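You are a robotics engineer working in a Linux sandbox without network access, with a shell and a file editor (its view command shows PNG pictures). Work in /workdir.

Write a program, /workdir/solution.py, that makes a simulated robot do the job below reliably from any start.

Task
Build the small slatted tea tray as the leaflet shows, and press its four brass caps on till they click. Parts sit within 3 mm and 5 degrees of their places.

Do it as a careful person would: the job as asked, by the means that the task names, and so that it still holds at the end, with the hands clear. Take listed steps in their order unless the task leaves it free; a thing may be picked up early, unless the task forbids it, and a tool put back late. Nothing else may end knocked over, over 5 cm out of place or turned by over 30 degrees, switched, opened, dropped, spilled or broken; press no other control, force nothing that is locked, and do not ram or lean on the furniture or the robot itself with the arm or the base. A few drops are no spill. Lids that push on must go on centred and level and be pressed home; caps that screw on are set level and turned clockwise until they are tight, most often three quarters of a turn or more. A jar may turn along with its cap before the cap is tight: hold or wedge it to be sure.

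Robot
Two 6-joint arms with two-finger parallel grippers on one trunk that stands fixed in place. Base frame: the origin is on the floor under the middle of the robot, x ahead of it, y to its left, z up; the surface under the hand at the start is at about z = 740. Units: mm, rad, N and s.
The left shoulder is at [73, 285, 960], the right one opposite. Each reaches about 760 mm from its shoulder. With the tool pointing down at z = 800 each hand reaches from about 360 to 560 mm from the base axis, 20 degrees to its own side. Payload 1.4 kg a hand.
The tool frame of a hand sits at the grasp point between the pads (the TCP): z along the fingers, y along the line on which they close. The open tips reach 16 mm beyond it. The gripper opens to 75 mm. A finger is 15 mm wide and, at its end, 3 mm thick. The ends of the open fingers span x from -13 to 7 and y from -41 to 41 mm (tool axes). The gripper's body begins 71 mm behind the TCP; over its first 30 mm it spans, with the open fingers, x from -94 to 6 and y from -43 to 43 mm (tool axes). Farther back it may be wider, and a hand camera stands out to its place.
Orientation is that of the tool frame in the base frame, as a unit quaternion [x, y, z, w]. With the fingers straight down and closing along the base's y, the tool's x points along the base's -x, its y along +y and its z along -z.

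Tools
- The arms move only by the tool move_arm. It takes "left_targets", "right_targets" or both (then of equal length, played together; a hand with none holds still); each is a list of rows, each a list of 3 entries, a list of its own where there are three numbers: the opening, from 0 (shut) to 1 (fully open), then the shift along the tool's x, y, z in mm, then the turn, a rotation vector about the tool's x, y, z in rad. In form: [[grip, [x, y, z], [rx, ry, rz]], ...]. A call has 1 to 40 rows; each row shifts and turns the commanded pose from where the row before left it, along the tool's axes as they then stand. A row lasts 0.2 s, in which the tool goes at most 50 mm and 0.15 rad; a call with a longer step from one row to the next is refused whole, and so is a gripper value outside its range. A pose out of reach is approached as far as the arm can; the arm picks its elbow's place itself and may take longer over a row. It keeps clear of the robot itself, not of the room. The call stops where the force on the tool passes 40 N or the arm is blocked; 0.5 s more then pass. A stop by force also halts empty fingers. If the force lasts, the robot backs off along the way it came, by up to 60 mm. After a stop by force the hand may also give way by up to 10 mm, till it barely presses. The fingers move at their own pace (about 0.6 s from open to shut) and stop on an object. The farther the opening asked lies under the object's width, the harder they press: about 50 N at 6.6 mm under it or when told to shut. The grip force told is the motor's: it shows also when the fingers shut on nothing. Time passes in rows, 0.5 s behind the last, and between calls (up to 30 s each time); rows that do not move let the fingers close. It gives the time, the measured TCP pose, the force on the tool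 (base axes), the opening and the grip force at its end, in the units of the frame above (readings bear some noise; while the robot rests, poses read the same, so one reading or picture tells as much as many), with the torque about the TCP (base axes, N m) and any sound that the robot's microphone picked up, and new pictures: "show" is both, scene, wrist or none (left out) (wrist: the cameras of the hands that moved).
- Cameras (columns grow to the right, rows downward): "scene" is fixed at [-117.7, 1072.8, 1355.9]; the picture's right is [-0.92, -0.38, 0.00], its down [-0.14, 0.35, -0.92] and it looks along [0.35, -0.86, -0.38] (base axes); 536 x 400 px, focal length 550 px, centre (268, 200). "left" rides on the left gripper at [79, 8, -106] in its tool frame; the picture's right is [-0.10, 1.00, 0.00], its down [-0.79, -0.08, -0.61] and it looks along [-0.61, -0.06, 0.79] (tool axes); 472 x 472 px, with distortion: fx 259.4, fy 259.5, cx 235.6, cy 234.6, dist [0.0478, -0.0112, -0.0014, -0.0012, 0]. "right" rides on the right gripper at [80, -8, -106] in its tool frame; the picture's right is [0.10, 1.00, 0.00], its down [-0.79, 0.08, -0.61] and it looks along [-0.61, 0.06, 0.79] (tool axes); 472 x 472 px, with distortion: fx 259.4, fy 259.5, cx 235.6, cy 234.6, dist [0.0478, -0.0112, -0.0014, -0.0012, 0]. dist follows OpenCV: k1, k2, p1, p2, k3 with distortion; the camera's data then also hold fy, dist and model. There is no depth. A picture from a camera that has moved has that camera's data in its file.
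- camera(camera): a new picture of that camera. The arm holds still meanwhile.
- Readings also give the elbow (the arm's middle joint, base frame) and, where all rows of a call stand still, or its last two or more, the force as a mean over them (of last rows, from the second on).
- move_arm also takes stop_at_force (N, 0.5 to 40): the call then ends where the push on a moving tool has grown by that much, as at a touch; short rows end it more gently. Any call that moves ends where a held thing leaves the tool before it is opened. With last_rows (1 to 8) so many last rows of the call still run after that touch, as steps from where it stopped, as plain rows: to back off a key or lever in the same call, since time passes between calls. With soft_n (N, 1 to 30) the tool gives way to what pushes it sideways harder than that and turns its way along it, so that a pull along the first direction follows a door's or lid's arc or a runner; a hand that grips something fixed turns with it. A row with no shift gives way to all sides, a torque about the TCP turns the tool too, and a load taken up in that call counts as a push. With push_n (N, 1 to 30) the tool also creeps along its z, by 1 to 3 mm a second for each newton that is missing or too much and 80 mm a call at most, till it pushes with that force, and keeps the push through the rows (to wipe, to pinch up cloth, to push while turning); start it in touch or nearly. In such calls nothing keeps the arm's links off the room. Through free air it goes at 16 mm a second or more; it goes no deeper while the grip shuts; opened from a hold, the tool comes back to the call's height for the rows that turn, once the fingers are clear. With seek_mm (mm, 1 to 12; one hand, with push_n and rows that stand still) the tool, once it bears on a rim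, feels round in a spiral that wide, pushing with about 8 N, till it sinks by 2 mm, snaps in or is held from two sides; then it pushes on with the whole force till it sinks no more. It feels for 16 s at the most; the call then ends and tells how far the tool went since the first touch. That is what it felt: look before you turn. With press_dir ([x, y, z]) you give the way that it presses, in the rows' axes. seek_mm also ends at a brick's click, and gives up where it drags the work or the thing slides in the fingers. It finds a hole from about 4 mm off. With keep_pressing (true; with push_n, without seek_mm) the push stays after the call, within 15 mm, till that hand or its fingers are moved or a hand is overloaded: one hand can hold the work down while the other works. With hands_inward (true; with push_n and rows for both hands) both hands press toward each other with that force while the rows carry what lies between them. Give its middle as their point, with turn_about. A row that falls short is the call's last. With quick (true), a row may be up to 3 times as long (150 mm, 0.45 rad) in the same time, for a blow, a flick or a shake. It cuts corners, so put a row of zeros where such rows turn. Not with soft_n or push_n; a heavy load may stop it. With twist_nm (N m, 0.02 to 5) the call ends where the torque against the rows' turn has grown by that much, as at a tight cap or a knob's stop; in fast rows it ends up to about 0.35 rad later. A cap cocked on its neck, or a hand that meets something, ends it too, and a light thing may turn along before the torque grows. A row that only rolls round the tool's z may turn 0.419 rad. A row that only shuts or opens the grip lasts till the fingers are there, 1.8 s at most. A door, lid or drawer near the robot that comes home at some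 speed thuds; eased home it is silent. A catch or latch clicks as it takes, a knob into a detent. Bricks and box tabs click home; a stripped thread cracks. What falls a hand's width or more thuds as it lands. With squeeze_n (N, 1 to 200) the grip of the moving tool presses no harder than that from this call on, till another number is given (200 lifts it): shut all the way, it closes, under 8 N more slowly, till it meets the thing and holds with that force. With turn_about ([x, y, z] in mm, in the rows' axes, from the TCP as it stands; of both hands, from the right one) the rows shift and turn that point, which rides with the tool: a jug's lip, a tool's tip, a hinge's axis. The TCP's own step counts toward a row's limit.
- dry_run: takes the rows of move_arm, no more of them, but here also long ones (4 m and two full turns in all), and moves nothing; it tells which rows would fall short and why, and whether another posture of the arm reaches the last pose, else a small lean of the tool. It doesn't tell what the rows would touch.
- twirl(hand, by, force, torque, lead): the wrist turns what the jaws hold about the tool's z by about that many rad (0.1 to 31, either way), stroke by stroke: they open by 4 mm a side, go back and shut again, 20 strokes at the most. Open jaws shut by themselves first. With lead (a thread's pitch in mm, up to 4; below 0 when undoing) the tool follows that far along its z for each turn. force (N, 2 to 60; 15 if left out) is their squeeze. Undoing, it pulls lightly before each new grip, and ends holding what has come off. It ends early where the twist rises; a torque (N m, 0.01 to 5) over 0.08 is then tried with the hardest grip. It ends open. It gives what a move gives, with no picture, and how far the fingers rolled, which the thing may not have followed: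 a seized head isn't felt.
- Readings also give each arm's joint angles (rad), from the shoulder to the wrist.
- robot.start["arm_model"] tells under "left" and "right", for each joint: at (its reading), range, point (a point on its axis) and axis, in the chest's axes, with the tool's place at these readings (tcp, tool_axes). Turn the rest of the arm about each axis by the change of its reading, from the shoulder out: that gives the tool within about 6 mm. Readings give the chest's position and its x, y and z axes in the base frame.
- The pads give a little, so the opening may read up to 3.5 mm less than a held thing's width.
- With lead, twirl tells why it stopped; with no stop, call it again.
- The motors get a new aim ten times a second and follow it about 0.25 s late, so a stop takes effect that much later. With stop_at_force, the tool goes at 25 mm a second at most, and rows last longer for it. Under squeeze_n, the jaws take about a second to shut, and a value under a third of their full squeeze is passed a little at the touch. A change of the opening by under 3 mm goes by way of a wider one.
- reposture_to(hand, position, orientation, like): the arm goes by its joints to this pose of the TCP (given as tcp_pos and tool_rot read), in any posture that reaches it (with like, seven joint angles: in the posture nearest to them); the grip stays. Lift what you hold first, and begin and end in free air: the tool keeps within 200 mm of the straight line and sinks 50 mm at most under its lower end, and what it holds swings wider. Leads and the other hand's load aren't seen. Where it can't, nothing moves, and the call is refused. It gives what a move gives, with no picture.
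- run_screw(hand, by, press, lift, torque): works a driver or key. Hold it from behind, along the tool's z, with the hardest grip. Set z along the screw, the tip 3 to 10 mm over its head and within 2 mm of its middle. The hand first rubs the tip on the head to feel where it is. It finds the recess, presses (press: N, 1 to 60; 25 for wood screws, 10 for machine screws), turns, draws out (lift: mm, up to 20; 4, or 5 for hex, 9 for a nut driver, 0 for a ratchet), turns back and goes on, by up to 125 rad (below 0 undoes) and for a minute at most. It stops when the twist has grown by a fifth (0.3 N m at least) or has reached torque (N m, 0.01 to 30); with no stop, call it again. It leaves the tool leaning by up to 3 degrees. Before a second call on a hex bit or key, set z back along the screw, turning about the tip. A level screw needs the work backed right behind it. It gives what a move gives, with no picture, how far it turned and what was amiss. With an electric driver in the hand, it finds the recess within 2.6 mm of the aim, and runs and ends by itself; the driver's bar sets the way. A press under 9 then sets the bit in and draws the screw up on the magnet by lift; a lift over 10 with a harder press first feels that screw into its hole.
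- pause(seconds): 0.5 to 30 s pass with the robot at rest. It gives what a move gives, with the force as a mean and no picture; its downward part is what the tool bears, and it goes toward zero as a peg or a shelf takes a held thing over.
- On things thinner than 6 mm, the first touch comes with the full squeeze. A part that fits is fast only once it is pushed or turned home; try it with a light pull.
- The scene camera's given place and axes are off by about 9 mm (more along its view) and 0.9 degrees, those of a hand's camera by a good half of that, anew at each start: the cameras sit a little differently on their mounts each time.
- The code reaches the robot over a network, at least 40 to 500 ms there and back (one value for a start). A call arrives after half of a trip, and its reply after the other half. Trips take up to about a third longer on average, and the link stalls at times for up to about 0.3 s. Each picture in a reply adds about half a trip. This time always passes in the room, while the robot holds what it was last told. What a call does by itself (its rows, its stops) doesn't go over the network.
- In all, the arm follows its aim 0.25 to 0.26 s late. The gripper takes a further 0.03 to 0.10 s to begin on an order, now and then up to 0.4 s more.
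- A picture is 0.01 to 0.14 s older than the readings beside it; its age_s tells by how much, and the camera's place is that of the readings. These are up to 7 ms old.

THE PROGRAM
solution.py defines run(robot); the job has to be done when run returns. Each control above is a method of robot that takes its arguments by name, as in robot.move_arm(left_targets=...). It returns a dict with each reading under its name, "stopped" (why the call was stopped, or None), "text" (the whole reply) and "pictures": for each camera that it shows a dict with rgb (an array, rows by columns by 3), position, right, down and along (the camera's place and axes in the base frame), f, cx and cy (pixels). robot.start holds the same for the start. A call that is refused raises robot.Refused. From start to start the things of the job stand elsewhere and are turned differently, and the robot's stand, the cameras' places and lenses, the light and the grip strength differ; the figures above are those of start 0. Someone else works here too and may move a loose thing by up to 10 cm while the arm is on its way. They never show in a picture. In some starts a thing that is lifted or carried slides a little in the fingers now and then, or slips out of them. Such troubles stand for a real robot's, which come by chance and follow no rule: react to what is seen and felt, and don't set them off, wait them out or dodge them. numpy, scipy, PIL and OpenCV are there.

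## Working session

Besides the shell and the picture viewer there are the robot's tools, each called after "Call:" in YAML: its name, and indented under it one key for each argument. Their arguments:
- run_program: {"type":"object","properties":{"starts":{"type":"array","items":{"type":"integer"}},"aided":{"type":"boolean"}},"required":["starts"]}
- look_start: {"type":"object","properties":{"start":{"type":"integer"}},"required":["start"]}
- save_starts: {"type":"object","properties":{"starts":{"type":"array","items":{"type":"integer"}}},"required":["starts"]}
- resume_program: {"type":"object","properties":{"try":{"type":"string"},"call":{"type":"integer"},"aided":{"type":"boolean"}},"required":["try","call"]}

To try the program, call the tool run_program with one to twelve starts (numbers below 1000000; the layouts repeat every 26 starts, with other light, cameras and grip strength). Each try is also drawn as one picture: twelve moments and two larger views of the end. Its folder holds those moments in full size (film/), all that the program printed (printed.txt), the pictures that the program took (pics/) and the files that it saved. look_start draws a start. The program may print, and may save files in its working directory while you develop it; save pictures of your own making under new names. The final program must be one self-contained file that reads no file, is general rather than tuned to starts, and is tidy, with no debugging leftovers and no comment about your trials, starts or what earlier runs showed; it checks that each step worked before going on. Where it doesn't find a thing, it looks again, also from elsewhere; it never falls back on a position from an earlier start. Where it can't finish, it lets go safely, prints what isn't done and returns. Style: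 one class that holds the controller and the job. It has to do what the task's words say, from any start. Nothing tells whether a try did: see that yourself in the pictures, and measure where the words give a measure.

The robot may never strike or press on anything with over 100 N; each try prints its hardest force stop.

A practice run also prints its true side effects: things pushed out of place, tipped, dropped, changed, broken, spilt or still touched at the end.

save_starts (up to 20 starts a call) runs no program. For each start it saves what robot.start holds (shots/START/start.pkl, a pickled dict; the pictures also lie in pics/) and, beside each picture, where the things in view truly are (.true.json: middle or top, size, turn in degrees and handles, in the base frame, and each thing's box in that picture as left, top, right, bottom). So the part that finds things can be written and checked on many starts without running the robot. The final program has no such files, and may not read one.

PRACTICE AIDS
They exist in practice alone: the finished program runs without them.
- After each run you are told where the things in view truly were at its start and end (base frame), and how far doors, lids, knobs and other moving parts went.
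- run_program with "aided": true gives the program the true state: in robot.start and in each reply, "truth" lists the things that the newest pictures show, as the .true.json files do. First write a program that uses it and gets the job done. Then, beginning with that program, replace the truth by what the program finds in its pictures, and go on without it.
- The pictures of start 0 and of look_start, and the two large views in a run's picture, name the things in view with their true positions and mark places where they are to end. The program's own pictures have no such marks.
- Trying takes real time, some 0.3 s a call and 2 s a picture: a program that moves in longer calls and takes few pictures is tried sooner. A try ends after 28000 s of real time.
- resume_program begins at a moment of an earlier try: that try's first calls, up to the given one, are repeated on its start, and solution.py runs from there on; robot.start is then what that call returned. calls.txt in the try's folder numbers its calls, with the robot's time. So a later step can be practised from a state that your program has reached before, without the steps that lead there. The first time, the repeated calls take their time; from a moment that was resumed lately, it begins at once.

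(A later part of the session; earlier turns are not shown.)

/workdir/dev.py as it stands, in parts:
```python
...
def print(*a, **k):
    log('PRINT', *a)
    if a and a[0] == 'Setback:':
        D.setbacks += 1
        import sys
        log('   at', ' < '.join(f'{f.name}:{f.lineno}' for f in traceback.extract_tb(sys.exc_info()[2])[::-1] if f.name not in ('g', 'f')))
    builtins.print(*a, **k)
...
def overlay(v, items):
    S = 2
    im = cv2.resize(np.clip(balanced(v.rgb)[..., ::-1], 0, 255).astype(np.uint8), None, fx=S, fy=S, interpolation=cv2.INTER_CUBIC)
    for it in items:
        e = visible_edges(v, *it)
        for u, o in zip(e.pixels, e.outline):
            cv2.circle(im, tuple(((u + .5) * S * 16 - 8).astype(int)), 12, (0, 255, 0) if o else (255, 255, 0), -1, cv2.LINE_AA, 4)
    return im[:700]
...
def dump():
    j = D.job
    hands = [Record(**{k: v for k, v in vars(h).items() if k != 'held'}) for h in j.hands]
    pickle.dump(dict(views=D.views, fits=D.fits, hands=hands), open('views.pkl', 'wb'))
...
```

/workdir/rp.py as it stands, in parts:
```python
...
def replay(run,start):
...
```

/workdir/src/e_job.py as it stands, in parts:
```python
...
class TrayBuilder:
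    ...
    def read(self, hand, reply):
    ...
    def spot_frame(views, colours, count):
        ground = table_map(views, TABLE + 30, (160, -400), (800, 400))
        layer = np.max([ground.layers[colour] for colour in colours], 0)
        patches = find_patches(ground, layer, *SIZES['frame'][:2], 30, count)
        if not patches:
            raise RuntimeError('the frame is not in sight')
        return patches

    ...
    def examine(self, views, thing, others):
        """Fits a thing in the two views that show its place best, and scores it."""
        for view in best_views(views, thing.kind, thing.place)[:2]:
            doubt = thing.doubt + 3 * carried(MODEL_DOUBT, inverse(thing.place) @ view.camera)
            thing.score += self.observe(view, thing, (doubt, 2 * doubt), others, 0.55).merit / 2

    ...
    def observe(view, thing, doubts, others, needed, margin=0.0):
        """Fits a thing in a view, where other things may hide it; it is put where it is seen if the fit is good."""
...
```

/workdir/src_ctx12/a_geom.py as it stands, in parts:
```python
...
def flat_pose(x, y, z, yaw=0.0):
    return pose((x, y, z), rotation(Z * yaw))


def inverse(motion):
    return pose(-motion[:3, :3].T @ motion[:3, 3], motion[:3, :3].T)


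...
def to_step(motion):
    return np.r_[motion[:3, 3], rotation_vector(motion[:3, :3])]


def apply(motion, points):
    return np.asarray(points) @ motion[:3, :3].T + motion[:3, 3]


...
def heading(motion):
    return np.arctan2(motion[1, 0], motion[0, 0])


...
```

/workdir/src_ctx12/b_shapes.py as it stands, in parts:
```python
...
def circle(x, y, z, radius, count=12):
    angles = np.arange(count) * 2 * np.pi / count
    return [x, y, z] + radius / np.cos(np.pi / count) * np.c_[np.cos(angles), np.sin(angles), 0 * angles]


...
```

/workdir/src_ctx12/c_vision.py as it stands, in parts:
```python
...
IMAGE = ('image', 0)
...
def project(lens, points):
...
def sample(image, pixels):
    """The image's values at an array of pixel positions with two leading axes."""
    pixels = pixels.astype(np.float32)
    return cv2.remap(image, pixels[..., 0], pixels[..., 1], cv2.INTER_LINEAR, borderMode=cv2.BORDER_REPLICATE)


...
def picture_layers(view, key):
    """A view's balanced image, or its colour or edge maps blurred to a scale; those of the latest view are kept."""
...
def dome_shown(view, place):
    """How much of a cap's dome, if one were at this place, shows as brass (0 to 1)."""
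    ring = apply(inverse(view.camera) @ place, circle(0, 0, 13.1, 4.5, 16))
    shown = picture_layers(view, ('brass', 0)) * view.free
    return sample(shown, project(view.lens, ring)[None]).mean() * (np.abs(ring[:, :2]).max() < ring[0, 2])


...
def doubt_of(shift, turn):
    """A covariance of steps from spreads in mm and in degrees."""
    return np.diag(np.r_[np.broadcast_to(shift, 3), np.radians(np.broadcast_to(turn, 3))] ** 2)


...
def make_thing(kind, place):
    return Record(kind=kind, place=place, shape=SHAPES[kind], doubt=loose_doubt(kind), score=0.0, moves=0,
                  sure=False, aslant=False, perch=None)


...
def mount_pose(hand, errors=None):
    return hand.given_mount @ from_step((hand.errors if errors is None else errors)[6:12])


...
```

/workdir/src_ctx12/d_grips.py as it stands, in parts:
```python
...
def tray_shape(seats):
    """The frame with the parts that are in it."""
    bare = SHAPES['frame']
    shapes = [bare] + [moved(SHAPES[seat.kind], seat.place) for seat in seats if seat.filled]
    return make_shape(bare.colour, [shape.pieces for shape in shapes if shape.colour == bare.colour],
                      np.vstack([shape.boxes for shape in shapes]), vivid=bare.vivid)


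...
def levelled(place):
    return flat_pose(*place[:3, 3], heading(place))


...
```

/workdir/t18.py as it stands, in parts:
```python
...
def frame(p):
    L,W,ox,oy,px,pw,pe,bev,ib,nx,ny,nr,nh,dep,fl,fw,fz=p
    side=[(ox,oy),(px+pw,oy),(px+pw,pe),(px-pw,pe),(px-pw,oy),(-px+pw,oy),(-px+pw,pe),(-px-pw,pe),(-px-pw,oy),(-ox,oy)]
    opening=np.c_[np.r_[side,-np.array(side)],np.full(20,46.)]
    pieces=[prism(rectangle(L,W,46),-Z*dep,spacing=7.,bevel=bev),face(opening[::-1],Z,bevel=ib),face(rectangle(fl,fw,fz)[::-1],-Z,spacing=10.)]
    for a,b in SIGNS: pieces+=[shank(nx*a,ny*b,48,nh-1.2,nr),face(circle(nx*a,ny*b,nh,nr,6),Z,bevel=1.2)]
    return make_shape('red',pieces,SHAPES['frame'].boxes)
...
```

View /workdir/v/a.png

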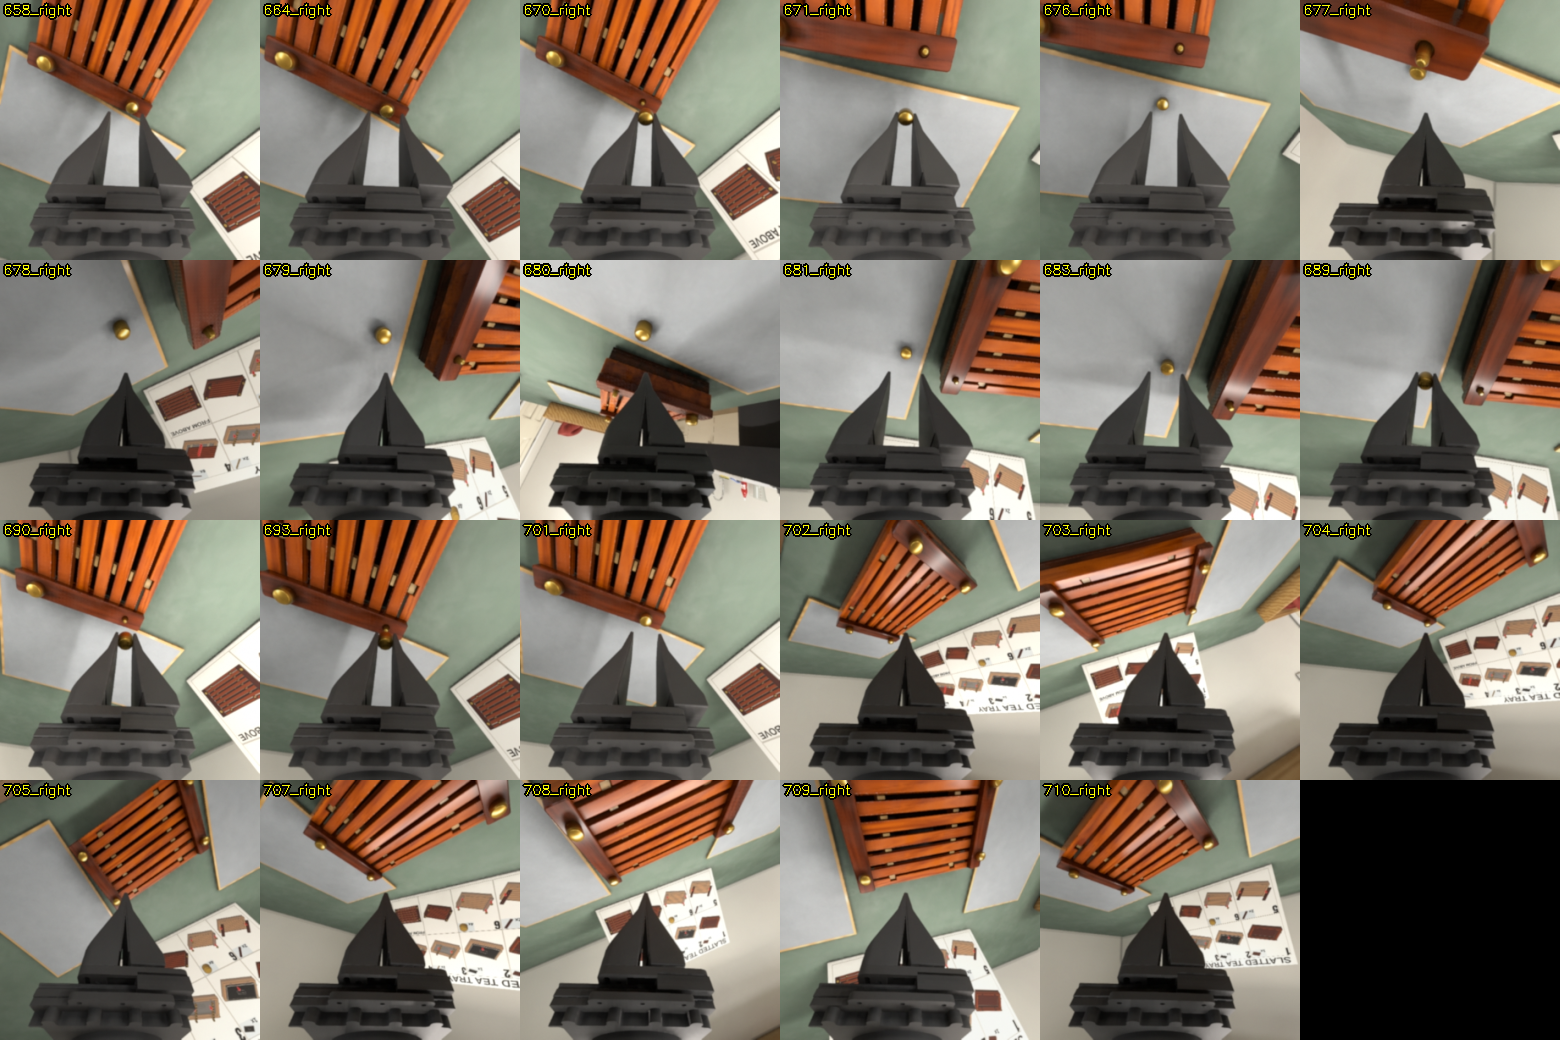

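```bash
cd /workdir && cat > t62.py <<'E'
exec(open('rp.py').read())
j,V,byn=replay('039_start34',34)
print(j.frame.place[:3,3].round(1),np.degrees(heading(j.frame.place)))
for s in j.seats: s.filled=True
j.frame.shape=tray_shape(j.seats)
caps=[s for s in j.seats if s.kind=='cap']
v=V(565,26)
for k in range(2):
    f=j.observe(v,j.frame,[doubt_of((3,3,2),(.4,.4,1)),doubt_of((10,10,2),(.4,.4,6))],[],0.6);print(f.merit,f.seen,j.frame.place[:3,3].round(1),np.degrees(heading(j.frame.place)))
j.frame.place=levelled(j.frame.place)
ims=[]
for n in [n for n in byn if 566<=n<=581]:
    v=V(n,0);fr=Record(**vars(j.frame))
    f=j.observe(v,fr,[doubt_of((3,3,2),(.4,.4,1))]*2,[],0.7)
    d=to_step(inverse(j.frame.place)@fr.place)
    v.camera=j.frame.place@inverse(fr.place)@v.camera
    print(n,'merit',round(f.merit,2),'seen',round(f.seen),d[:3].round(1),np.degrees(d[3:]).round(1),[round(float(dome_shown(v,j.frame.place@s.place)),2) for s in caps])
    ims.append(overlay(v,[(j.frame.shape,inverse(v.camera)@j.frame.place)]))
while len(ims)%5: ims.append(ims[0]*0)
cv2.imwrite('v/a.png',cv2.resize(np.vstack([np.hstack(ims[i:i+5]) for i in range(0,len(ims),5)]),None,fx=.4,fy=.4,interpolation=cv2.INTER_AREA))
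E
python3 t62.py; grep -n "def colour_layers" -A32 src/c_vision.py; grep -n "brass" src/*.py
```

```text
[399.5   4.1 740.4] 124.8981477485317
0.826152652122536 502.07149424894214 [401.8   4.2 740.8] 124.43450578877035
0.8328287720935655 502.07156452183017 [401.7   4.1 740.6] 124.47325594192871
566 merit 0.8 seen 466 [2.5 0.7 0.6] [ 0.3 -0.6  0.3] [0.9, 0.08, 0.01, 0.39]
567 merit 0.87 seen 343 [3.9 1.2 1.3] [ 0.4 -0.  -0.1] [0.0, 0.18, 0.0, 0.0]
568 merit 0.74 seen 637 [ 0.9 -0.6  0.9] [ 0.1 -0.   0.2] [0.87, 0.19, 0.53, 0.0]
569 merit 0.86 seen 459 [-0.2  0.1  1.6] [ 0.4  0.8 -0.6] [0.18, 0.34, 0.08, 0.0]
571 merit 0.8 seen 531 [ 0.6 -1.2 -0.7] [0.3 0.1 0.2] [0.0, 0.68, 0.4, 0.14]
572 merit 0.82 seen 456 [ 2.  -0.1  0.9] [ 0.7 -0.2 -0. ] [0.0, 0.32, 0.14, 0.0]
573 merit 0.83 seen 575 [-0.1 -0.7  0.5] [ 0.7  0.6 -0.1] [0.0, 0.66, 0.25, 0.65]
574 merit 0.82 seen 482 [ 0.5 -2.4 -0.1] [-0.3 -0.1  0.2] [0.49, 0.0, 0.11, 0.3]
575 merit 0.8 seen 518 [ 0.5 -1.   0.1] [0.4 0.1 0.2] [0.14, 0.65, 0.39, 0.09]
576 merit 0.86 seen 452 [2.  0.2 0.4] [ 0.5 -0.3  0. ] [0.0, 0.35, 0.28, 0.0]
577 merit 0.82 seen 489 [0.9 0.1 1.8] [0.3 0.1 0. ] [0.41, 0.59, 0.14, 0.25]
578 merit 0.8 seen 621 [ 1.7 -1.   1.6] [ 0.1 -0.2  0.1] [0.38, 0.77, 0.66, 0.0]
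579 merit 0.8 seen 501 [ 0.8 -0.9 -0.1] [0.2 0.1 0.2] [0.14, 0.62, 0.39, 0.05]
580 merit 0.79 seen 510 [ 1.5 -0.6 -0.6] [-0.2 -0.3  0.2] [0.83, 0.1, 0.0, 0.41]
581 merit 0.79 seen 705 [0.6 0.6 1.5] [ 1.4 -0.1  0.1] [0.0, 0.24, 0.26, 0.59]
src/b_shapes.py:163:    return make_shape('brass', [lathe(profile), shank(0, 0, 1.1, 10.2, 8.0)], [box((-5.5, 5.5), (-5.5, 5.5), (0.5, 12.5))],
src/c_vision.py:51:            'brass': ramp(yellow, 0.35, 0.6) * ramp(warm, -0.02, 0.05) * ramp(warm - 0.2 * yellow, 0.2, 0.1),
src/c_vision.py:271:    """How much of a cap's dome, if one were at this place, shows as brass (0 to 1)."""
src/c_vision.py:273:    shown = picture_layers(view, ('brass', 0)) * view.free
src/c_vision.py:356:COLOURS = ('red', 'green', 'tan', 'brass', 'pale', 'black')
src/c_vision.py:452:    coloured = sum(ground.layers[colour] for colour in ('red', 'tan', 'brass')) > 0.5
```

View /workdir/v/a.png

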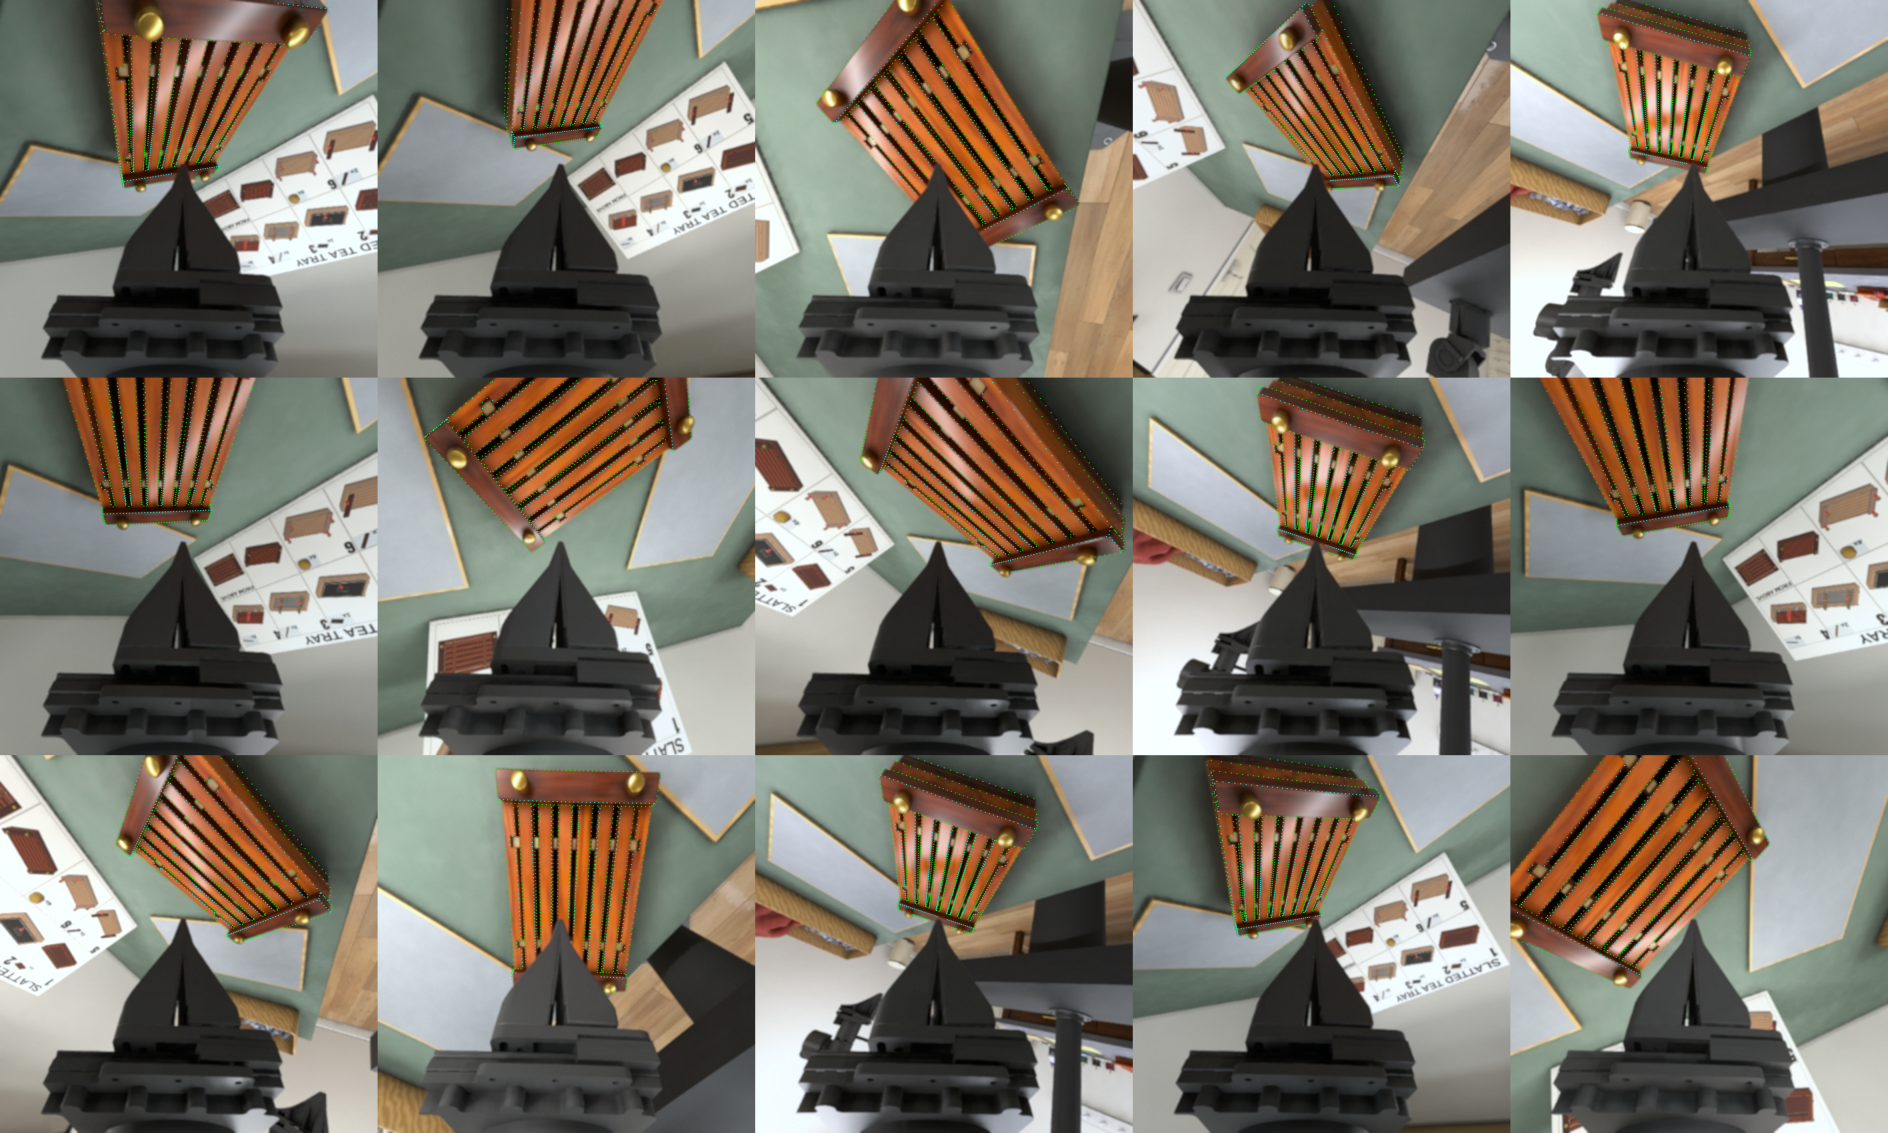

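```bash
cd /workdir && sed -n 1,268p src/c_vision.py
```

```text
# ---------------------------------------------------------------- pictures

IMAGE = ('image', 0)
LATEST = Record(view=None, layers={})


def project(lens, points):
    depth = np.maximum(points[..., 2], 1.0)
    x, y = points[..., 0] / depth, points[..., 1] / depth
    k1, k2, p1, p2, k3 = lens.dist
    square = np.minimum(x * x + y * y, 2.5)
    gain = 1 + square * (k1 + square * (k2 + square * k3))
    return np.stack([lens.fx * (x * gain + 2 * p1 * x * y + p2 * (square + 2 * x * x)) + lens.cx,
                     lens.fy * (y * gain + p1 * (square + 2 * y * y) + 2 * p2 * x * y) + lens.cy], -1)


def sample(image, pixels):
    """The image's values at an array of pixel positions with two leading axes."""
    pixels = pixels.astype(np.float32)
    return cv2.remap(image, pixels[..., 0], pixels[..., 1], cv2.INTER_LINEAR, borderMode=cv2.BORDER_REPLICATE)


def ramp(values, low, high):
    return np.clip((values - low) / (high - low), 0, 1)


def blurred(image, sigma):
    return cv2.GaussianBlur(image, (0, 0), sigma)


def balanced(rgb):
    """The picture without its colour cast; the gripper's grey body, always in view, is the reference."""
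    rows, columns = rgb.shape[:2]
    grey = rgb[int(rows * 0.81):int(rows * 0.91), int(columns * 0.38):int(columns * 0.62)].reshape(-1, 3).mean(0) + 2
    return (rgb * np.clip(grey[1] / grey, 0.8, 1.25)).astype(np.float32)


def colour_maps(image):
    """For each colour of the work, how far each pixel is of it (0 to 1); brightness counts against the table's."""
    red, green, blue = np.log(blurred(image, 0.6) + 6).transpose(2, 0, 1)
    warm, yellow = red - green, green - blue
    table = ramp(warm, -0.03, -0.08) * ramp(yellow, 0.0, 0.05)
    bare = green[table > 0.9]
    lit = green - (np.percentile(bare, 60) if len(bare) > 3000 else np.median(green[-60:-30, 190:280]) + 0.8)
    reddish = ramp(warm - 0.2 * yellow, 0.08, 0.26) * ramp(warm, 0.15, 0.32)
    neutral = ramp(np.hypot(warm, yellow), 0.14, 0.07)
    return {'red': reddish, 'green': table,
            'tan': ramp(yellow, 0.14, 0.26) * ramp(warm, -0.02, 0.06) * ramp(warm - 0.2 * yellow, 0.26, 0.16),
            'brass': ramp(yellow, 0.35, 0.6) * ramp(warm, -0.02, 0.05) * ramp(warm - 0.2 * yellow, 0.2, 0.1),
            'pale': neutral * ramp(lit, -0.5, -0.3),
            'black': neutral * ramp(lit, -0.1, -0.3)}


def edge_maps(image):
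    """Edge strength (0 to 1) across each of eight directions."""
    smooth = np.sqrt(blurred(image, 0.8) + 8)
    across, down = cv2.Sobel(smooth, cv2.CV_32F, 1, 0), cv2.Sobel(smooth, cv2.CV_32F, 0, 1)
    xx, yy, xy = [cv2.transform(product, np.ones((1, 3))) for product in (across * across, down * down, across * down)]
    angles = np.arange(8) * np.pi / 8
    strengths = [cv2.sqrt(np.abs(xx * float(c * c) + yy * float(s * s) + xy * float(2 * c * s)))
                 for c, s in zip(np.cos(angles), np.sin(angles))]
    strengths = [np.maximum(strength - strengths[index - 4], 0) for index, strength in enumerate(strengths)]
    return [strength / (strength + 3) for strength in strengths]


def direction_of(vectors):
    return np.round(np.arctan2(vectors[..., 1], vectors[..., 0]) * 8 / np.pi).astype(int) % 8


def gripper_mask(lens, size, mount, width, margin):
    """True where the hand does not hide the room."""
    mask = np.ones(size, np.uint8)
    tip = [(6, 0, 14.3), (6, 2.7, 13.6), (-8.4, 0, 11.6)]
    knee = [(6.2, 0, -14), (6.2, 7.5, -14), (-30.5, 1, -14), (-30.5, 6, -14)]
    base = [(6.1, 1, -62), (6.1, 27.5, -62), (-72, 3, -62), (-72, 20, -62)]
    solids = [(np.array(a + b) + Y * width / 2) * (1, sign, 1) for a, b in ((tip, knee), (knee, base)) for sign in (1, -1)]
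    for solid in solids:
        pixels = project(lens, apply(inverse(mount), solid))
        cv2.fillConvexPoly(mask, cv2.convexHull(np.round(pixels).astype(np.int32)), 0)
    mask[int(project(lens, apply(inverse(mount), (6, 0, -56)))[1]):] = 0
    return cv2.erode(mask, np.ones((2 * margin + 1,) * 2, np.uint8), borderValue=0) > 0


def picture_layers(view, key):
    """A view's balanced image, or its colour or edge maps blurred to a scale; those of the latest view are kept."""
    if view is not LATEST.view:
        LATEST.view, LATEST.layers = view, {IMAGE: balanced(view.rgb)}
    layers, (name, scale) = LATEST.layers, key
    if key not in layers:
        if scale:
            sharp = picture_layers(view, (name, 0))
            layers[key] = np.array([blurred(layer, scale) for layer in sharp]) if name == 'edges' else blurred(sharp, scale)
        elif name == 'edges':
            layers[key] = edge_maps(layers[IMAGE])
        else:
            layers.update({(colour, 0): layer for colour, layer in colour_maps(layers[IMAGE]).items()})
    return layers[key]


def hidden(points, eye, boxes):
    """Which points have one of the boxes between them and the eye."""
    if not len(boxes):
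        return np.zeros(len(points), bool)
    towards = eye - points
    towards = np.where(np.abs(towards) < 1e-6, 1e-6, towards)
    cuts = (boxes[None] - points[:, None, None]) / towards[:, None, None]
    enter, leave = cuts.min(2).max(2), cuts.max(2).min(2)
    return ((enter < leave) & (leave > 0) & (enter < 1)).any(1)


def blockers_of(thing, others, margin=0.0):
    """Other things that may hide a thing, as pairs of their place in its axes and their boxes."""
    return [(inverse(thing.place) @ other.place, other.shape.boxes + [[-margin], [margin]])
            for other in others if other is not thing]


def visible_edges(view, shape, place, blockers=()):
    """The pieces of a shape that a view shows when the shape lies at place (camera axes)."""
    pieces, eye = shape.pieces, inverse(place)[:3, 3]
    along, outward, spread = pieces[:, 3:6], pieces[:, 6:9], pieces[:, 9]
    sideways = unit(np.cross(along, eye - pieces[:, :3]))
    sideways *= np.where(np.sum(sideways * outward, 1) < 0, -1, 1)[:, None]
    outline = np.sum(sideways * outward, 1) >= np.cos(spread) - 1e-9
    crease = ~outline & (np.sum((eye - pieces[:, :3]) * outward, 1) > 0) & (spread > 0.6)
    bulge = np.where(outline[:, None], sideways, outward)
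    points = pieces[:, :3] + bulge * pieces[:, 10:11]
    probes = points + bulge * 0.8
    inside = apply(place, points)
    pixels = project(view.lens, inside)
    rows, columns = view.free.shape
    keep = (outline | crease) & (inside[:, 2] > 25) & (np.abs(inside[:, :2]).max(1) < 1.3 * inside[:, 2])
    keep &= view.free[np.clip(pixels[:, 1], 0, rows - 1).astype(int), np.clip(pixels[:, 0], 0, columns - 1).astype(int)]
    keep[keep] = ~hidden(probes[keep], eye, shape.boxes)
    for where, boxes in blockers:
        back = inverse(where)
        keep[keep] = ~hidden(apply(back, probes[keep]), apply(back, eye), boxes)
    points, pixels, inside = points[keep], pixels[keep], inside[keep]
    shifts = np.stack([project(view.lens, inside + 0.1 * axis) - pixels for axis in place[:3, :3].T], -1) * 10
    tangent = np.einsum('nij,nj->ni', shifts, along[keep])
    normal = unit(tangent[:, ::-1] * (1, -1))
    normal *= np.where(np.einsum('ni,nij,nj->n', normal, shifts, sideways[keep]) < 0, -1, 1)[:, None]
    weight = np.minimum(np.linalg.norm(tangent, axis=1) * pieces[keep, 11] / 4, 1) * np.where(outline[keep], 1, 0.3)
    ends = shape.bar & (np.abs(along[keep, 1]) > 0.99)
    return Record(pixels=pixels, normal=normal, outline=outline[keep], weight=weight * (1 + 4 * ends), ends=ends,
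                  motion=np.concatenate([shifts, np.cross(points[:, None], shifts)], -1))


def match_scores(view, shape, edges, steps, scale):
    """How well the edges, moved by each of the steps, lie on the picture's edges and colour borders."""
    rows, columns = view.free.shape
    moved = steps.astype(np.float32) @ edges.motion.transpose(2, 1, 0).reshape(6, -1).astype(np.float32)
    x, y = np.split(moved + edges.pixels.T.ravel().astype(np.float32), 2, 1)
    stack = picture_layers(view, ('edges', scale)).reshape(-1, columns)
    found = cv2.remap(stack, x, np.clip(y, 0, rows - 1) + np.float32(direction_of(edges.normal) * rows), cv2.INTER_NEAREST)
    scores = found @ edges.weight.astype(np.float32)
    colour = picture_layers(view, (shape.colour, scale))
    dx, dy = (edges.normal.T * (1 + scale)).astype(np.float32)
    inner, outer = [cv2.remap(colour, x + sign * dx, y + sign * dy, cv2.INTER_NEAREST, borderMode=cv2.BORDER_REPLICATE)
                    for sign in (-1, 1)]
    return (scores + (inner - 0.7 * outer) @ (edges.weight * edges.outline).astype(np.float32)) / edges.weight.sum()


def search(view, shape, place, doubt, blockers, seed):
    """The best match among many poses drawn from the doubt (a covariance of steps in the shape's axes)."""
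    random = np.random.default_rng(seed)
    root = np.linalg.cholesky(doubt)
    edges = visible_edges(view, shape, place, blockers)
    if len(edges.weight) < 6:
        return place
    edges = Record(**{name: values[::len(values) // 400 + 1] for name, values in vars(edges).items()})
    across = np.einsum('ni,nij->nj', edges.normal, edges.motion) @ root
    _, sizes, axes = np.linalg.svd(across * np.sqrt(edges.weight / edges.weight.sum())[:, None], full_matrices=False)
    basis = axes @ root.T
    crowd = np.zeros((1, 6))
    scales = [scale for scale in (6.0, 3.0, 1.6) if scale < sizes[0] * 0.8] + [0.8]
    for number, scale in enumerate(scales + [0.8]):
        fine = 0.5 if number == len(scales) else 1.0
        spread = np.full(6, 1.3) if number == 0 else np.minimum(fine * 0.6 * scale / np.maximum(sizes, 1e-6), 0.5)
        count = 4000 if number == 0 else 1500
        crowd = np.r_[crowd, crowd[random.integers(len(crowd), size=count)] + random.normal(size=(count, 6)) * spread]
        scores = match_scores(view, shape, edges, crowd @ basis, scale) - 0.003 * np.sum(crowd ** 2, 1)
        crowd = crowd[np.argsort(-scores)[:30]]
    return place @ from_step(crowd[0] @ basis)


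def edge_offsets(view, edges, reach):
    """For each piece, how far out the nearest clear edge of the picture lies (px), and how clear it is."""
    spots = np.arange(-reach - 1.5, reach + 1.51, 0.5)
    tangent = edges.normal[:, ::-1] * (1, -1)
    line = edges.pixels[:, None] + spots[None, :, None] * edges.normal[:, None]
    profile = sum(sample(picture_layers(view, IMAGE), line + shift * tangent[:, None]) for shift in (-1.2, 0, 1.2)) / 3
    profile = (profile[:, 2:] + 2 * profile[:, 1:-1] + profile[:, :-2]) / 4
    slope = np.linalg.norm(profile[:, 2:] - profile[:, :-2], axis=2)
    spots, middle = spots[3:-3], slope[:, 1:-1]
    peaks = (middle >= slope[:, 2:]) & (middle > slope[:, :-2])
    merit = np.where(peaks, middle * np.exp(-0.5 * (spots / (0.6 * reach)) ** 2), 0)
    best, index = merit.argmax(1), np.arange(len(merit))
    before, at, after = slope[index, best], slope[index, best + 1], slope[index, best + 2]
    offsets = spots[best] + 0.25 * np.clip((before - after) / np.minimum(before - 2 * at + after, -1e-6), -1, 1)
    return offsets, np.where(merit.max(1) > 0, ramp(at, 2.5, 10), 0)


def refine(view, shape, place, guess, doubt, blockers):
    """Draws the shape's edges onto those of the picture; gives its place, what the picture told, and the match's merit."""
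    prior = np.linalg.inv(doubt)
    for reach in (3.0, 2.5, 2.0, 1.5, 1.5):
        edges = visible_edges(view, shape, place, blockers)
        if len(edges.weight) < 6:
            return Record(place=guess, prior=prior, knowledge=0 * prior, across=np.eye(6), seen=0.0, support=0.0, merit=0.0)
        offsets, clear = edge_offsets(view, edges, reach)
        across = np.einsum('ni,nij->nj', edges.normal, edges.motion)
        strayed, step = to_step(inverse(guess) @ place), np.zeros(6)
        for tolerance in (reach, reach / 2, reach / 3):
            left = offsets - across @ step
            weight = edges.weight * clear / (1 + (left / tolerance) ** 2) ** 2 / 0.5 ** 2
            knowledge = across.T @ (across * weight[:, None])
            step = np.linalg.solve(knowledge + prior, across.T @ (weight * offsets) - prior @ strayed)
        place = place @ from_step(step)
    outline, met = edges.weight * edges.outline, clear * (np.abs(left) < 0.8)
    share, ends = outline / max(outline.sum(), 1), outline * edges.ends
    colour = share @ sample(picture_layers(view, (shape.colour, 0)), (edges.pixels - 1.8 * edges.normal)[None])[0]
    support = min(share @ met, 0.35 + (ends @ met + 2) / (ends.sum() + 2))
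    return Record(place=place, prior=prior, knowledge=knowledge, across=across, seen=outline.sum(), support=support,
                  merit=(2 * support + min(colour / shape.vivid, 1)) / 3)


def fit(view, shape, guess, doubts, blockers=()):
    """Finds a shape near a guess, both in the camera's axes.

    A poor match is searched for again under the next doubt. What that finds must be better, and not the same edges.
    """
    telling = np.r_[1, 1, 1, 1 - np.abs(shape.axis)]
    best = None
    for number, doubt in enumerate(doubts):
        doubt, found = doubt * np.outer(telling, telling) + 1e-9 * np.eye(6), Record(place=guess)
        for seed, share in enumerate((1, 0.2)):
            place = search(view, shape, found.place, doubt * share, blockers, 2 * number + seed)
            found = refine(view, shape, place, guess, doubt, blockers)
            found.surprise, best = number, best or found
            apart = np.abs(best.across @ to_step(inverse(best.place) @ found.place)).max()
            if found.merit - 0.06 * (number - best.surprise) > best.merit and (number == best.surprise or apart > 2.5):
                best = found
            if best.merit > 0.9:
                return best
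    return best


def tempered(found, guess):
    """A part's place and the doubt left. Its edges err together, so a fit counts for less, most so as to range and tilt."""
    ray = np.r_[unit(inverse(found.place)[:3, 3]), 0, 0, 0]
    share = np.linalg.inv(3 * np.eye(6) + found.knowledge @ (doubt_of(0.1, (0.7, 0.7, 0.15)) + 2 * np.outer(ray, ray)))
    doubt = np.linalg.inv(found.prior + share @ found.knowledge)
    back = doubt @ (np.eye(6) - share) @ found.prior @ to_step(inverse(found.place) @ guess)
    return found.place @ from_step(back), doubt


def silhouette(view, thing):
    """The pixels that a thing takes up in a view."""
    points = np.vstack([thing.shape.pieces[:, :3], *map(box_corners, thing.shape.boxes)])
    points = apply(inverse(view.camera) @ thing.place, points)
    pixels = project(view.lens, points[np.abs(points[:, :2]).max(1) < 1.4 * points[:, 2]])
    mask = np.zeros(view.free.shape, np.uint8)
    if len(pixels):
        cv2.fillConvexPoly(mask, cv2.convexHull(np.round(pixels).astype(np.int32)), 1)
    return cv2.dilate(mask, np.ones((5, 5), np.uint8)) > 0
```

```bash
cd /workdir && sed -n 135,175p src/b_shapes.py; grep -n "def make_seats" -A22 src/*.py; grep -n "def tray_shape" -A16 src/b_shapes.py; cat > t63.py <<'E'
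exec(open('rp.py').read())
j,V,byn=replay('039_start34',34)
for s in j.seats: s.filled=True
j.frame.shape=tray_shape(j.seats)
caps=[s for s in j.seats if s.kind=='cap']
v=V(565,26)
for k in range(2):
    f=j.observe(v,j.frame,[doubt_of((3,3,2),(.4,.4,1)),doubt_of((10,10,2),(.4,.4,6))],[],0.6)
j.frame.place=levelled(j.frame.place)
ims=[]
for n in [n for n in byn if 566<=n<=581]:
    v=V(n,0);fr=Record(**vars(j.frame))
    f=j.observe(v,fr,[doubt_of((3,3,2),(.4,.4,1))]*2,[],0.7)
    v.camera=j.frame.place@inverse(fr.place)@v.camera
    for s in caps:
        ring=project(v.lens,apply(inverse(v.camera)@j.frame.place@s.place,circle(0,0,13.1,4.5,16)))
        c=ring.mean(0).round().astype(int)
        if c.min()<16 or c.max()>455 or not v.free[c[1],c[0]]: continue
        a=v.rgb[c[1]-16:c[1]+16,c[0]-16:c[0]+16,::-1];b=(picture_layers(v,('brass',0))[c[1]-16:c[1]+16,c[0]-16:c[0]+16,None]*np.ones(3)*255).astype(np.uint8)
        im=cv2.resize(np.vstack([a,b]),None,fx=4,fy=4,interpolation=cv2.INTER_NEAREST)
        for p in ring-c+16.5: 
            for o in (0,128): cv2.circle(im,(int(p[0]*4),int(p[1]*4)+o),1,(255,0,0),-1)
        cv2.putText(im,f'{n} {dome_shown(v,j.frame.place@s.place):.2f}',(2,250),0,.5,(0,0,255),1);ims.append(im)
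while len(ims)%12: ims.append(ims[0]*0)
cv2.imwrite('v/a.png',np.vstack([np.hstack(ims[i:i+12]) for i in range(0,len(ims),12)]))
E
python3 t63.py
```

```text
        boxes += [box((-93, 93), (59 * sign, 62 * sign), (0.5, 14)), box((95 * sign, 98 * sign), (-57, 57), (0.5, 14))]
    return make_shape('black', [face(rim, Z, spacing=8.0), face(rim[::-1] - 14.5 * Z, -Z, spacing=8.0),
                                prism(rectangle(24.8, 5.8, 23), -Z * 18, spacing=3.0)], boxes)


def bearer_shape():
    profile, boxes = [(-69.5, 0), (69.5, 0)], [box((-69.5, 69.5), (-5, 5), (0, 9))]
    notches = (2.5 - np.arange(6)) * SLAT_PITCH
    for high, low in zip(np.r_[69.5, notches - 7.5], np.r_[notches + 7.5, -69.5]):
        profile += [(high, 9), (high, 16.5), (high - 1.5, 18), (low + 1.5, 18), (low, 16.5), (low, 9)]
        boxes.append(box((low + 0.3, high - 0.3), (-5, 5), (0, 17.3)))
    corners = np.insert(np.array(profile[:2] + profile[3:-1]), 1, -5, axis=1)
    return make_shape('tan', [prism(corners, Y * 10, bevel=0.2, spacing=2.0)], boxes)


def rail_shape():
    holes = [face(circle(x, 0, 12, 3.45, 10)[::-1], Z, bevel=0.2) for x in (PIN_Y, -PIN_Y)]
    return make_shape('red', [prism(rectangle(76, 12, 12), -Z * 12, bevel=0.75, spacing=4.0)] + holes,
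                      [box((-76, 76), (-12, 12), (0, 12))], bar=True)


def slat_shape():
    return make_shape('red', [prism(rectangle(99, 7, 14), -Z * 14, bevel=0.8, spacing=4.0)],
                      [box((-99, 99), (-7, 7), (0, 14))], bar=True)


def cap_shape():
    profile = [(3.75, 5), (3.75, 0), (6.9, 0), (8, 1.1), (8, 10.2), (6.2, 12.6), (3.5, 13.55), (0, 14)]
    return make_shape('brass', [lathe(profile), shank(0, 0, 1.1, 10.2, 8.0)], [box((-5.5, 5.5), (-5.5, 5.5), (0.5, 12.5))],
                      Z, 0.55)


SHAPES = {'frame': frame_shape(), 'pan': pan_shape(), 'bearer': bearer_shape(), 'slat': slat_shape(),
          'rail': rail_shape(), 'cap': cap_shape()}
SIZES = {'frame': (228, 152, 46), 'pan': (197, 125, 23), 'bearer': (139, 10, 18), 'slat': (198, 14, 14),
         'rail': (152, 24, 12), 'cap': (16, 16, 14),
         'fallen bearer': (139, 18, 10), 'fallen cap': (14, 16, 16), 'upturned cap': (16, 16, 14)}
BOARD, TABLE = (330, 230, 8), 740.0

# A part that lies the wrong way counts as a kind of its own. A quarter turn makes it the next kind, which is given
# here with its pose in the axes of the former.
src/d_grips.py:96:def make_seats():
src/d_grips.py-97-    """The places of the parts in the frame, in the leaflet's order; entry is how far above its seat a part goes in.
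src/d_grips.py-98-
src/d_grips.py-99-    The outer slats come first: between the wall and a neighbour there is no room to open the fingers.
src/d_grips.py-100-    """
src/d_grips.py-101-    seats = [('pan', 0, 0, 7.5, 0, 38.5)]
src/d_grips.py-102-    seats += [('bearer', x, 0, 23, ROUND, 23) for x in (POCKET_X, -POCKET_X)]
src/d_grips.py-103-    seats += [('slat', 0, y, 32, 0, 14) for y in np.array([-2.5, 2.5, -1.5, 1.5, -0.5, 0.5]) * SLAT_PITCH]
src/d_grips.py-104-    seats += [('rail', x, 0, RIM_HEIGHT, ROUND, 20) for x in (PIN_X, -PIN_X)]
src/d_grips.py-105-    seats += [('cap', PIN_X * a, PIN_Y * b, RIM_HEIGHT + 12, 0, 8) for a, b in SIGNS]
src/d_grips.py-106-    return [Record(kind=kind, place=flat_pose(x, y, z, yaw), entry=entry, filled=False, clicked=False, tries=0)
src/d_grips.py-107-            for kind, x, y, z, yaw, entry in seats]
src/d_grips.py-108-
src/d_grips.py-109-
src/d_grips.py-110-def tray_shape(seats):
src/d_grips.py-111-    """The frame with the parts that are in it."""
src/d_grips.py-112-    bare = SHAPES['frame']
src/d_grips.py-113-    shapes = [bare] + [moved(SHAPES[seat.kind], seat.place) for seat in seats if seat.filled]
src/d_grips.py-114-    return make_shape(bare.colour, [shape.pieces for shape in shapes if shape.colour == bare.colour],
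src/d_grips.py-115-                      np.vstack([shape.boxes for shape in shapes]), vivid=bare.vivid)
src/d_grips.py-116-
src/d_grips.py-117-
src/d_grips.py-118-# The ways in which a part seen from afar may turn out to lie, each with a turn about the vertical.
```

View /workdir/v/a.png

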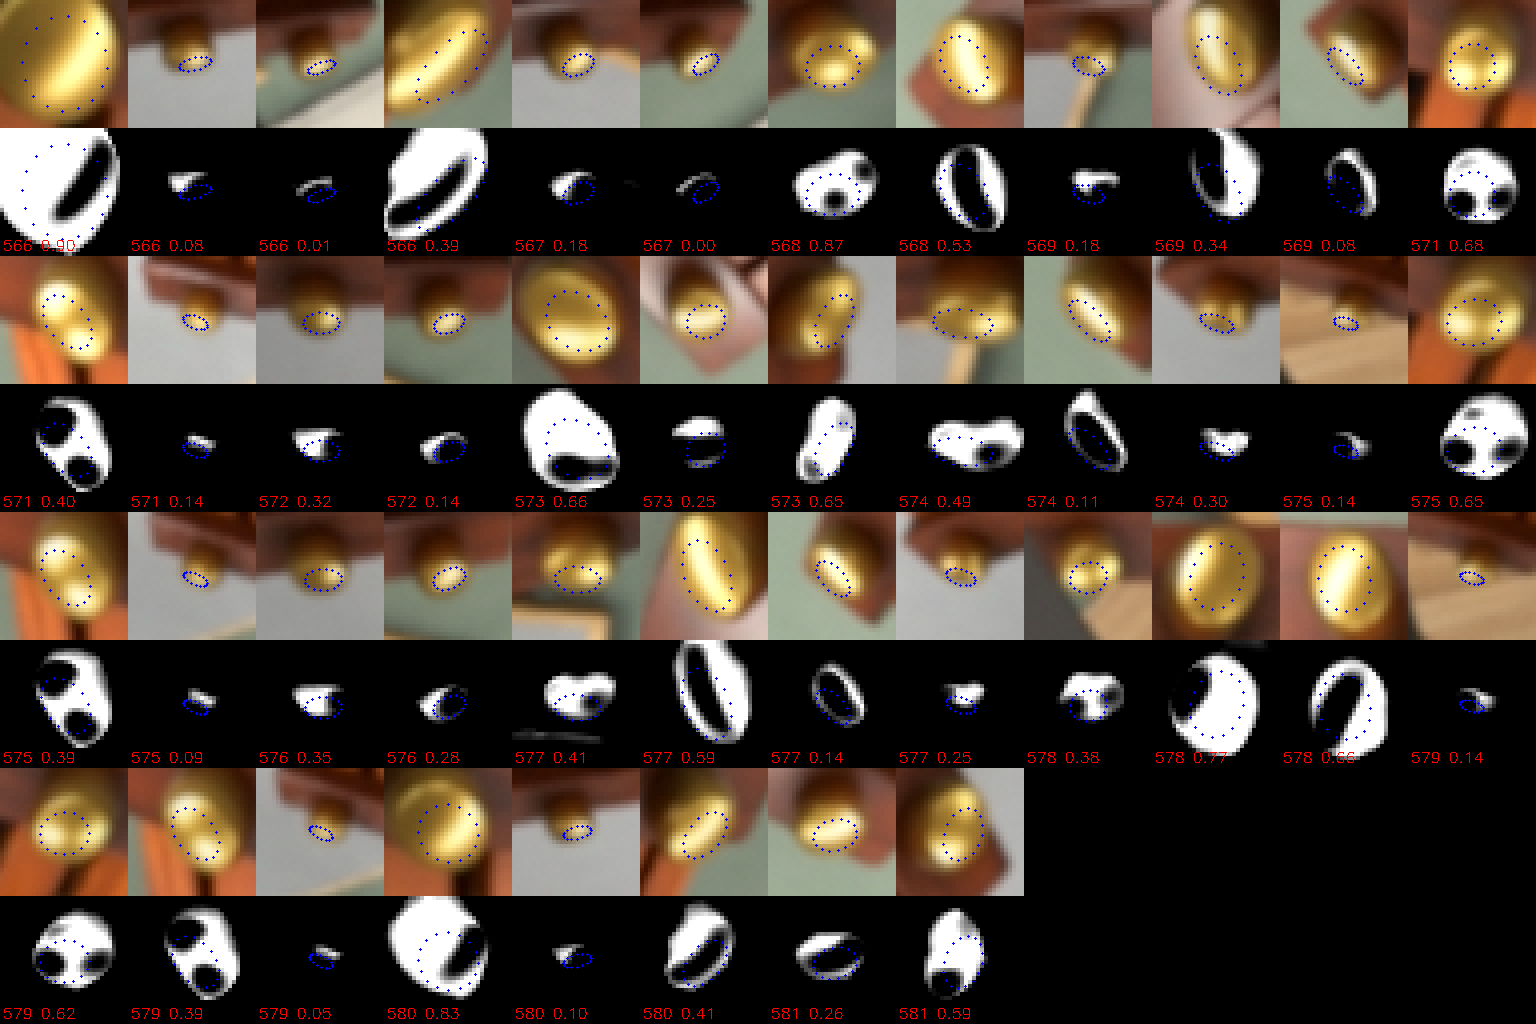

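```bash
cd /workdir && ls runs | tail -22 | tr '\n' ' '; nproc; cat > t64.py <<'E'
import sys
exec(open('rp.py').read())
run,start=sys.argv[1],int(sys.argv[2])
j,V,byn=replay(run,start)
for s in j.seats: s.filled=True
j.frame.shape=tray_shape(j.seats)
caps=[s for s in j.seats if s.kind=='cap']
ns=sorted(byn)[::-1]
out=[]
if len(sys.argv)>3: j.frame.place=flat_pose(float(sys.argv[3]),float(sys.argv[4]),740,np.radians(float(sys.argv[5])))
for k,n in enumerate(ns[:int(len(ns)*.33)]):
    v=V(n,0)
    c=apply(inverse(v.camera),j.frame.place[:3,3])
    if c[2]<50 or abs(c[:2]).max()>1.3*c[2]: continue
    tip=project(v.lens,apply(inverse(mount_pose(v.hand)),[(0,0,-5)]))[0].astype(int)
    shut=v.rgb[tip[1]-2:tip[1]+3,tip[0]-12:tip[0]+13].max()<110
    if not shut: v=V(n,28)
    fr=Record(**vars(j.frame))
    f=j.observe(v,fr,[doubt_of((3,3,2),(.4,.4,1))]*2,[],0.7)
    if not f.good or f.seen<80: continue
    v.camera=j.frame.place@inverse(fr.place)@v.camera
    for i,s in enumerate(caps):
        P=inverse(v.camera)@j.frame.place@s.place
        pts=apply(P,circle(0,0,13.1,4.5,16))
        if np.abs(pts[:,:2]).max()>pts[0,2]: continue
        ring=project(v.lens,pts);c=ring.mean(0).round().astype(int)
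        if c.min()<20 or c.max()>451 or sample(v.free.astype(np.float32),ring[None]).mean()<.9: continue
        sl=np.s_[c[1]-20:c[1]+20,c[0]-20:c[0]+20]
        out.append(dict(run=run,n=n,seat=i,shut=shut,P=P,c=c,rgb=v.rgb[sl].copy(),img=picture_layers(v,IMAGE)[sl].copy(),old=float(dome_shown(v,j.frame.place@s.place)),lens=vars(v.lens)))
pickle.dump(out,open(f'v/dome_{run}.pkl','wb'));print(run,len(out))
E
(python3 t64.py 039_start32 32 406 -32 25 & python3 t64.py 039_start34 34 417 -12 95 & python3 t64.py 039_start36 36 439 -38 -96 & python3 t64.py 039_start37 37 500 -135 -91 & wait) 2>&1 | tail; for s in 41 30 38; do python3 t64.py 038_start$s $s & done; wait
```

```text
032_start17 032_start20 032_start5 032_start7 033_start5 034_start14 034_start17 034_start7 034_start9 035_start0 036_start0 037_start14 037_start15 037_start16 037_start21 038_start30 038_start38 038_start41 039_start32 039_start34 039_start36 039_start37 2
039_start36 52
039_start37 55
039_start32 72
039_start34 67
038_start38 81
038_start41 0
038_start30 0
```

```bash
cd /workdir && python3 - <<'E'
s=open('t64.py').read()
s=s.replace("for k,n in enumerate","""else:
    vs=[V(n,0) for n in ns[:8]];best=None
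    for x,y,yaw in j.spot_frame(vs,['red','tan','black'],3)+[(*j.frame.place[:2,3],heading(j.frame.place))]:
        fr=make_thing('frame',flat_pose(x,y,740,yaw));fr.shape=j.frame.shape;j.examine(vs,fr,[])
        if best is None or fr.score>best.score: best=fr
    j.frame.place=levelled(best.place);print(best.score)
for k,n in enumerate""")
open('t64.py','w').write(s)
E
for p in "038_start41 41" "038_start30 30" "037_start14 14" "037_start16 16" "037_start21 21" "036_start0 0"; do echo $p; done | xargs -P2 -L1 python3 t64.py 2>&1 | grep -v "^  " | tail -20
```

```text
0.9422046211903403
038_start30 88
0.9409404391933474
038_start41 118
0.8643602099070449
037_start14 77
0.8551074723337622
037_start21 74
0.8607297846532933
037_start16 188
0.8524867370455691
036_start0 179
```

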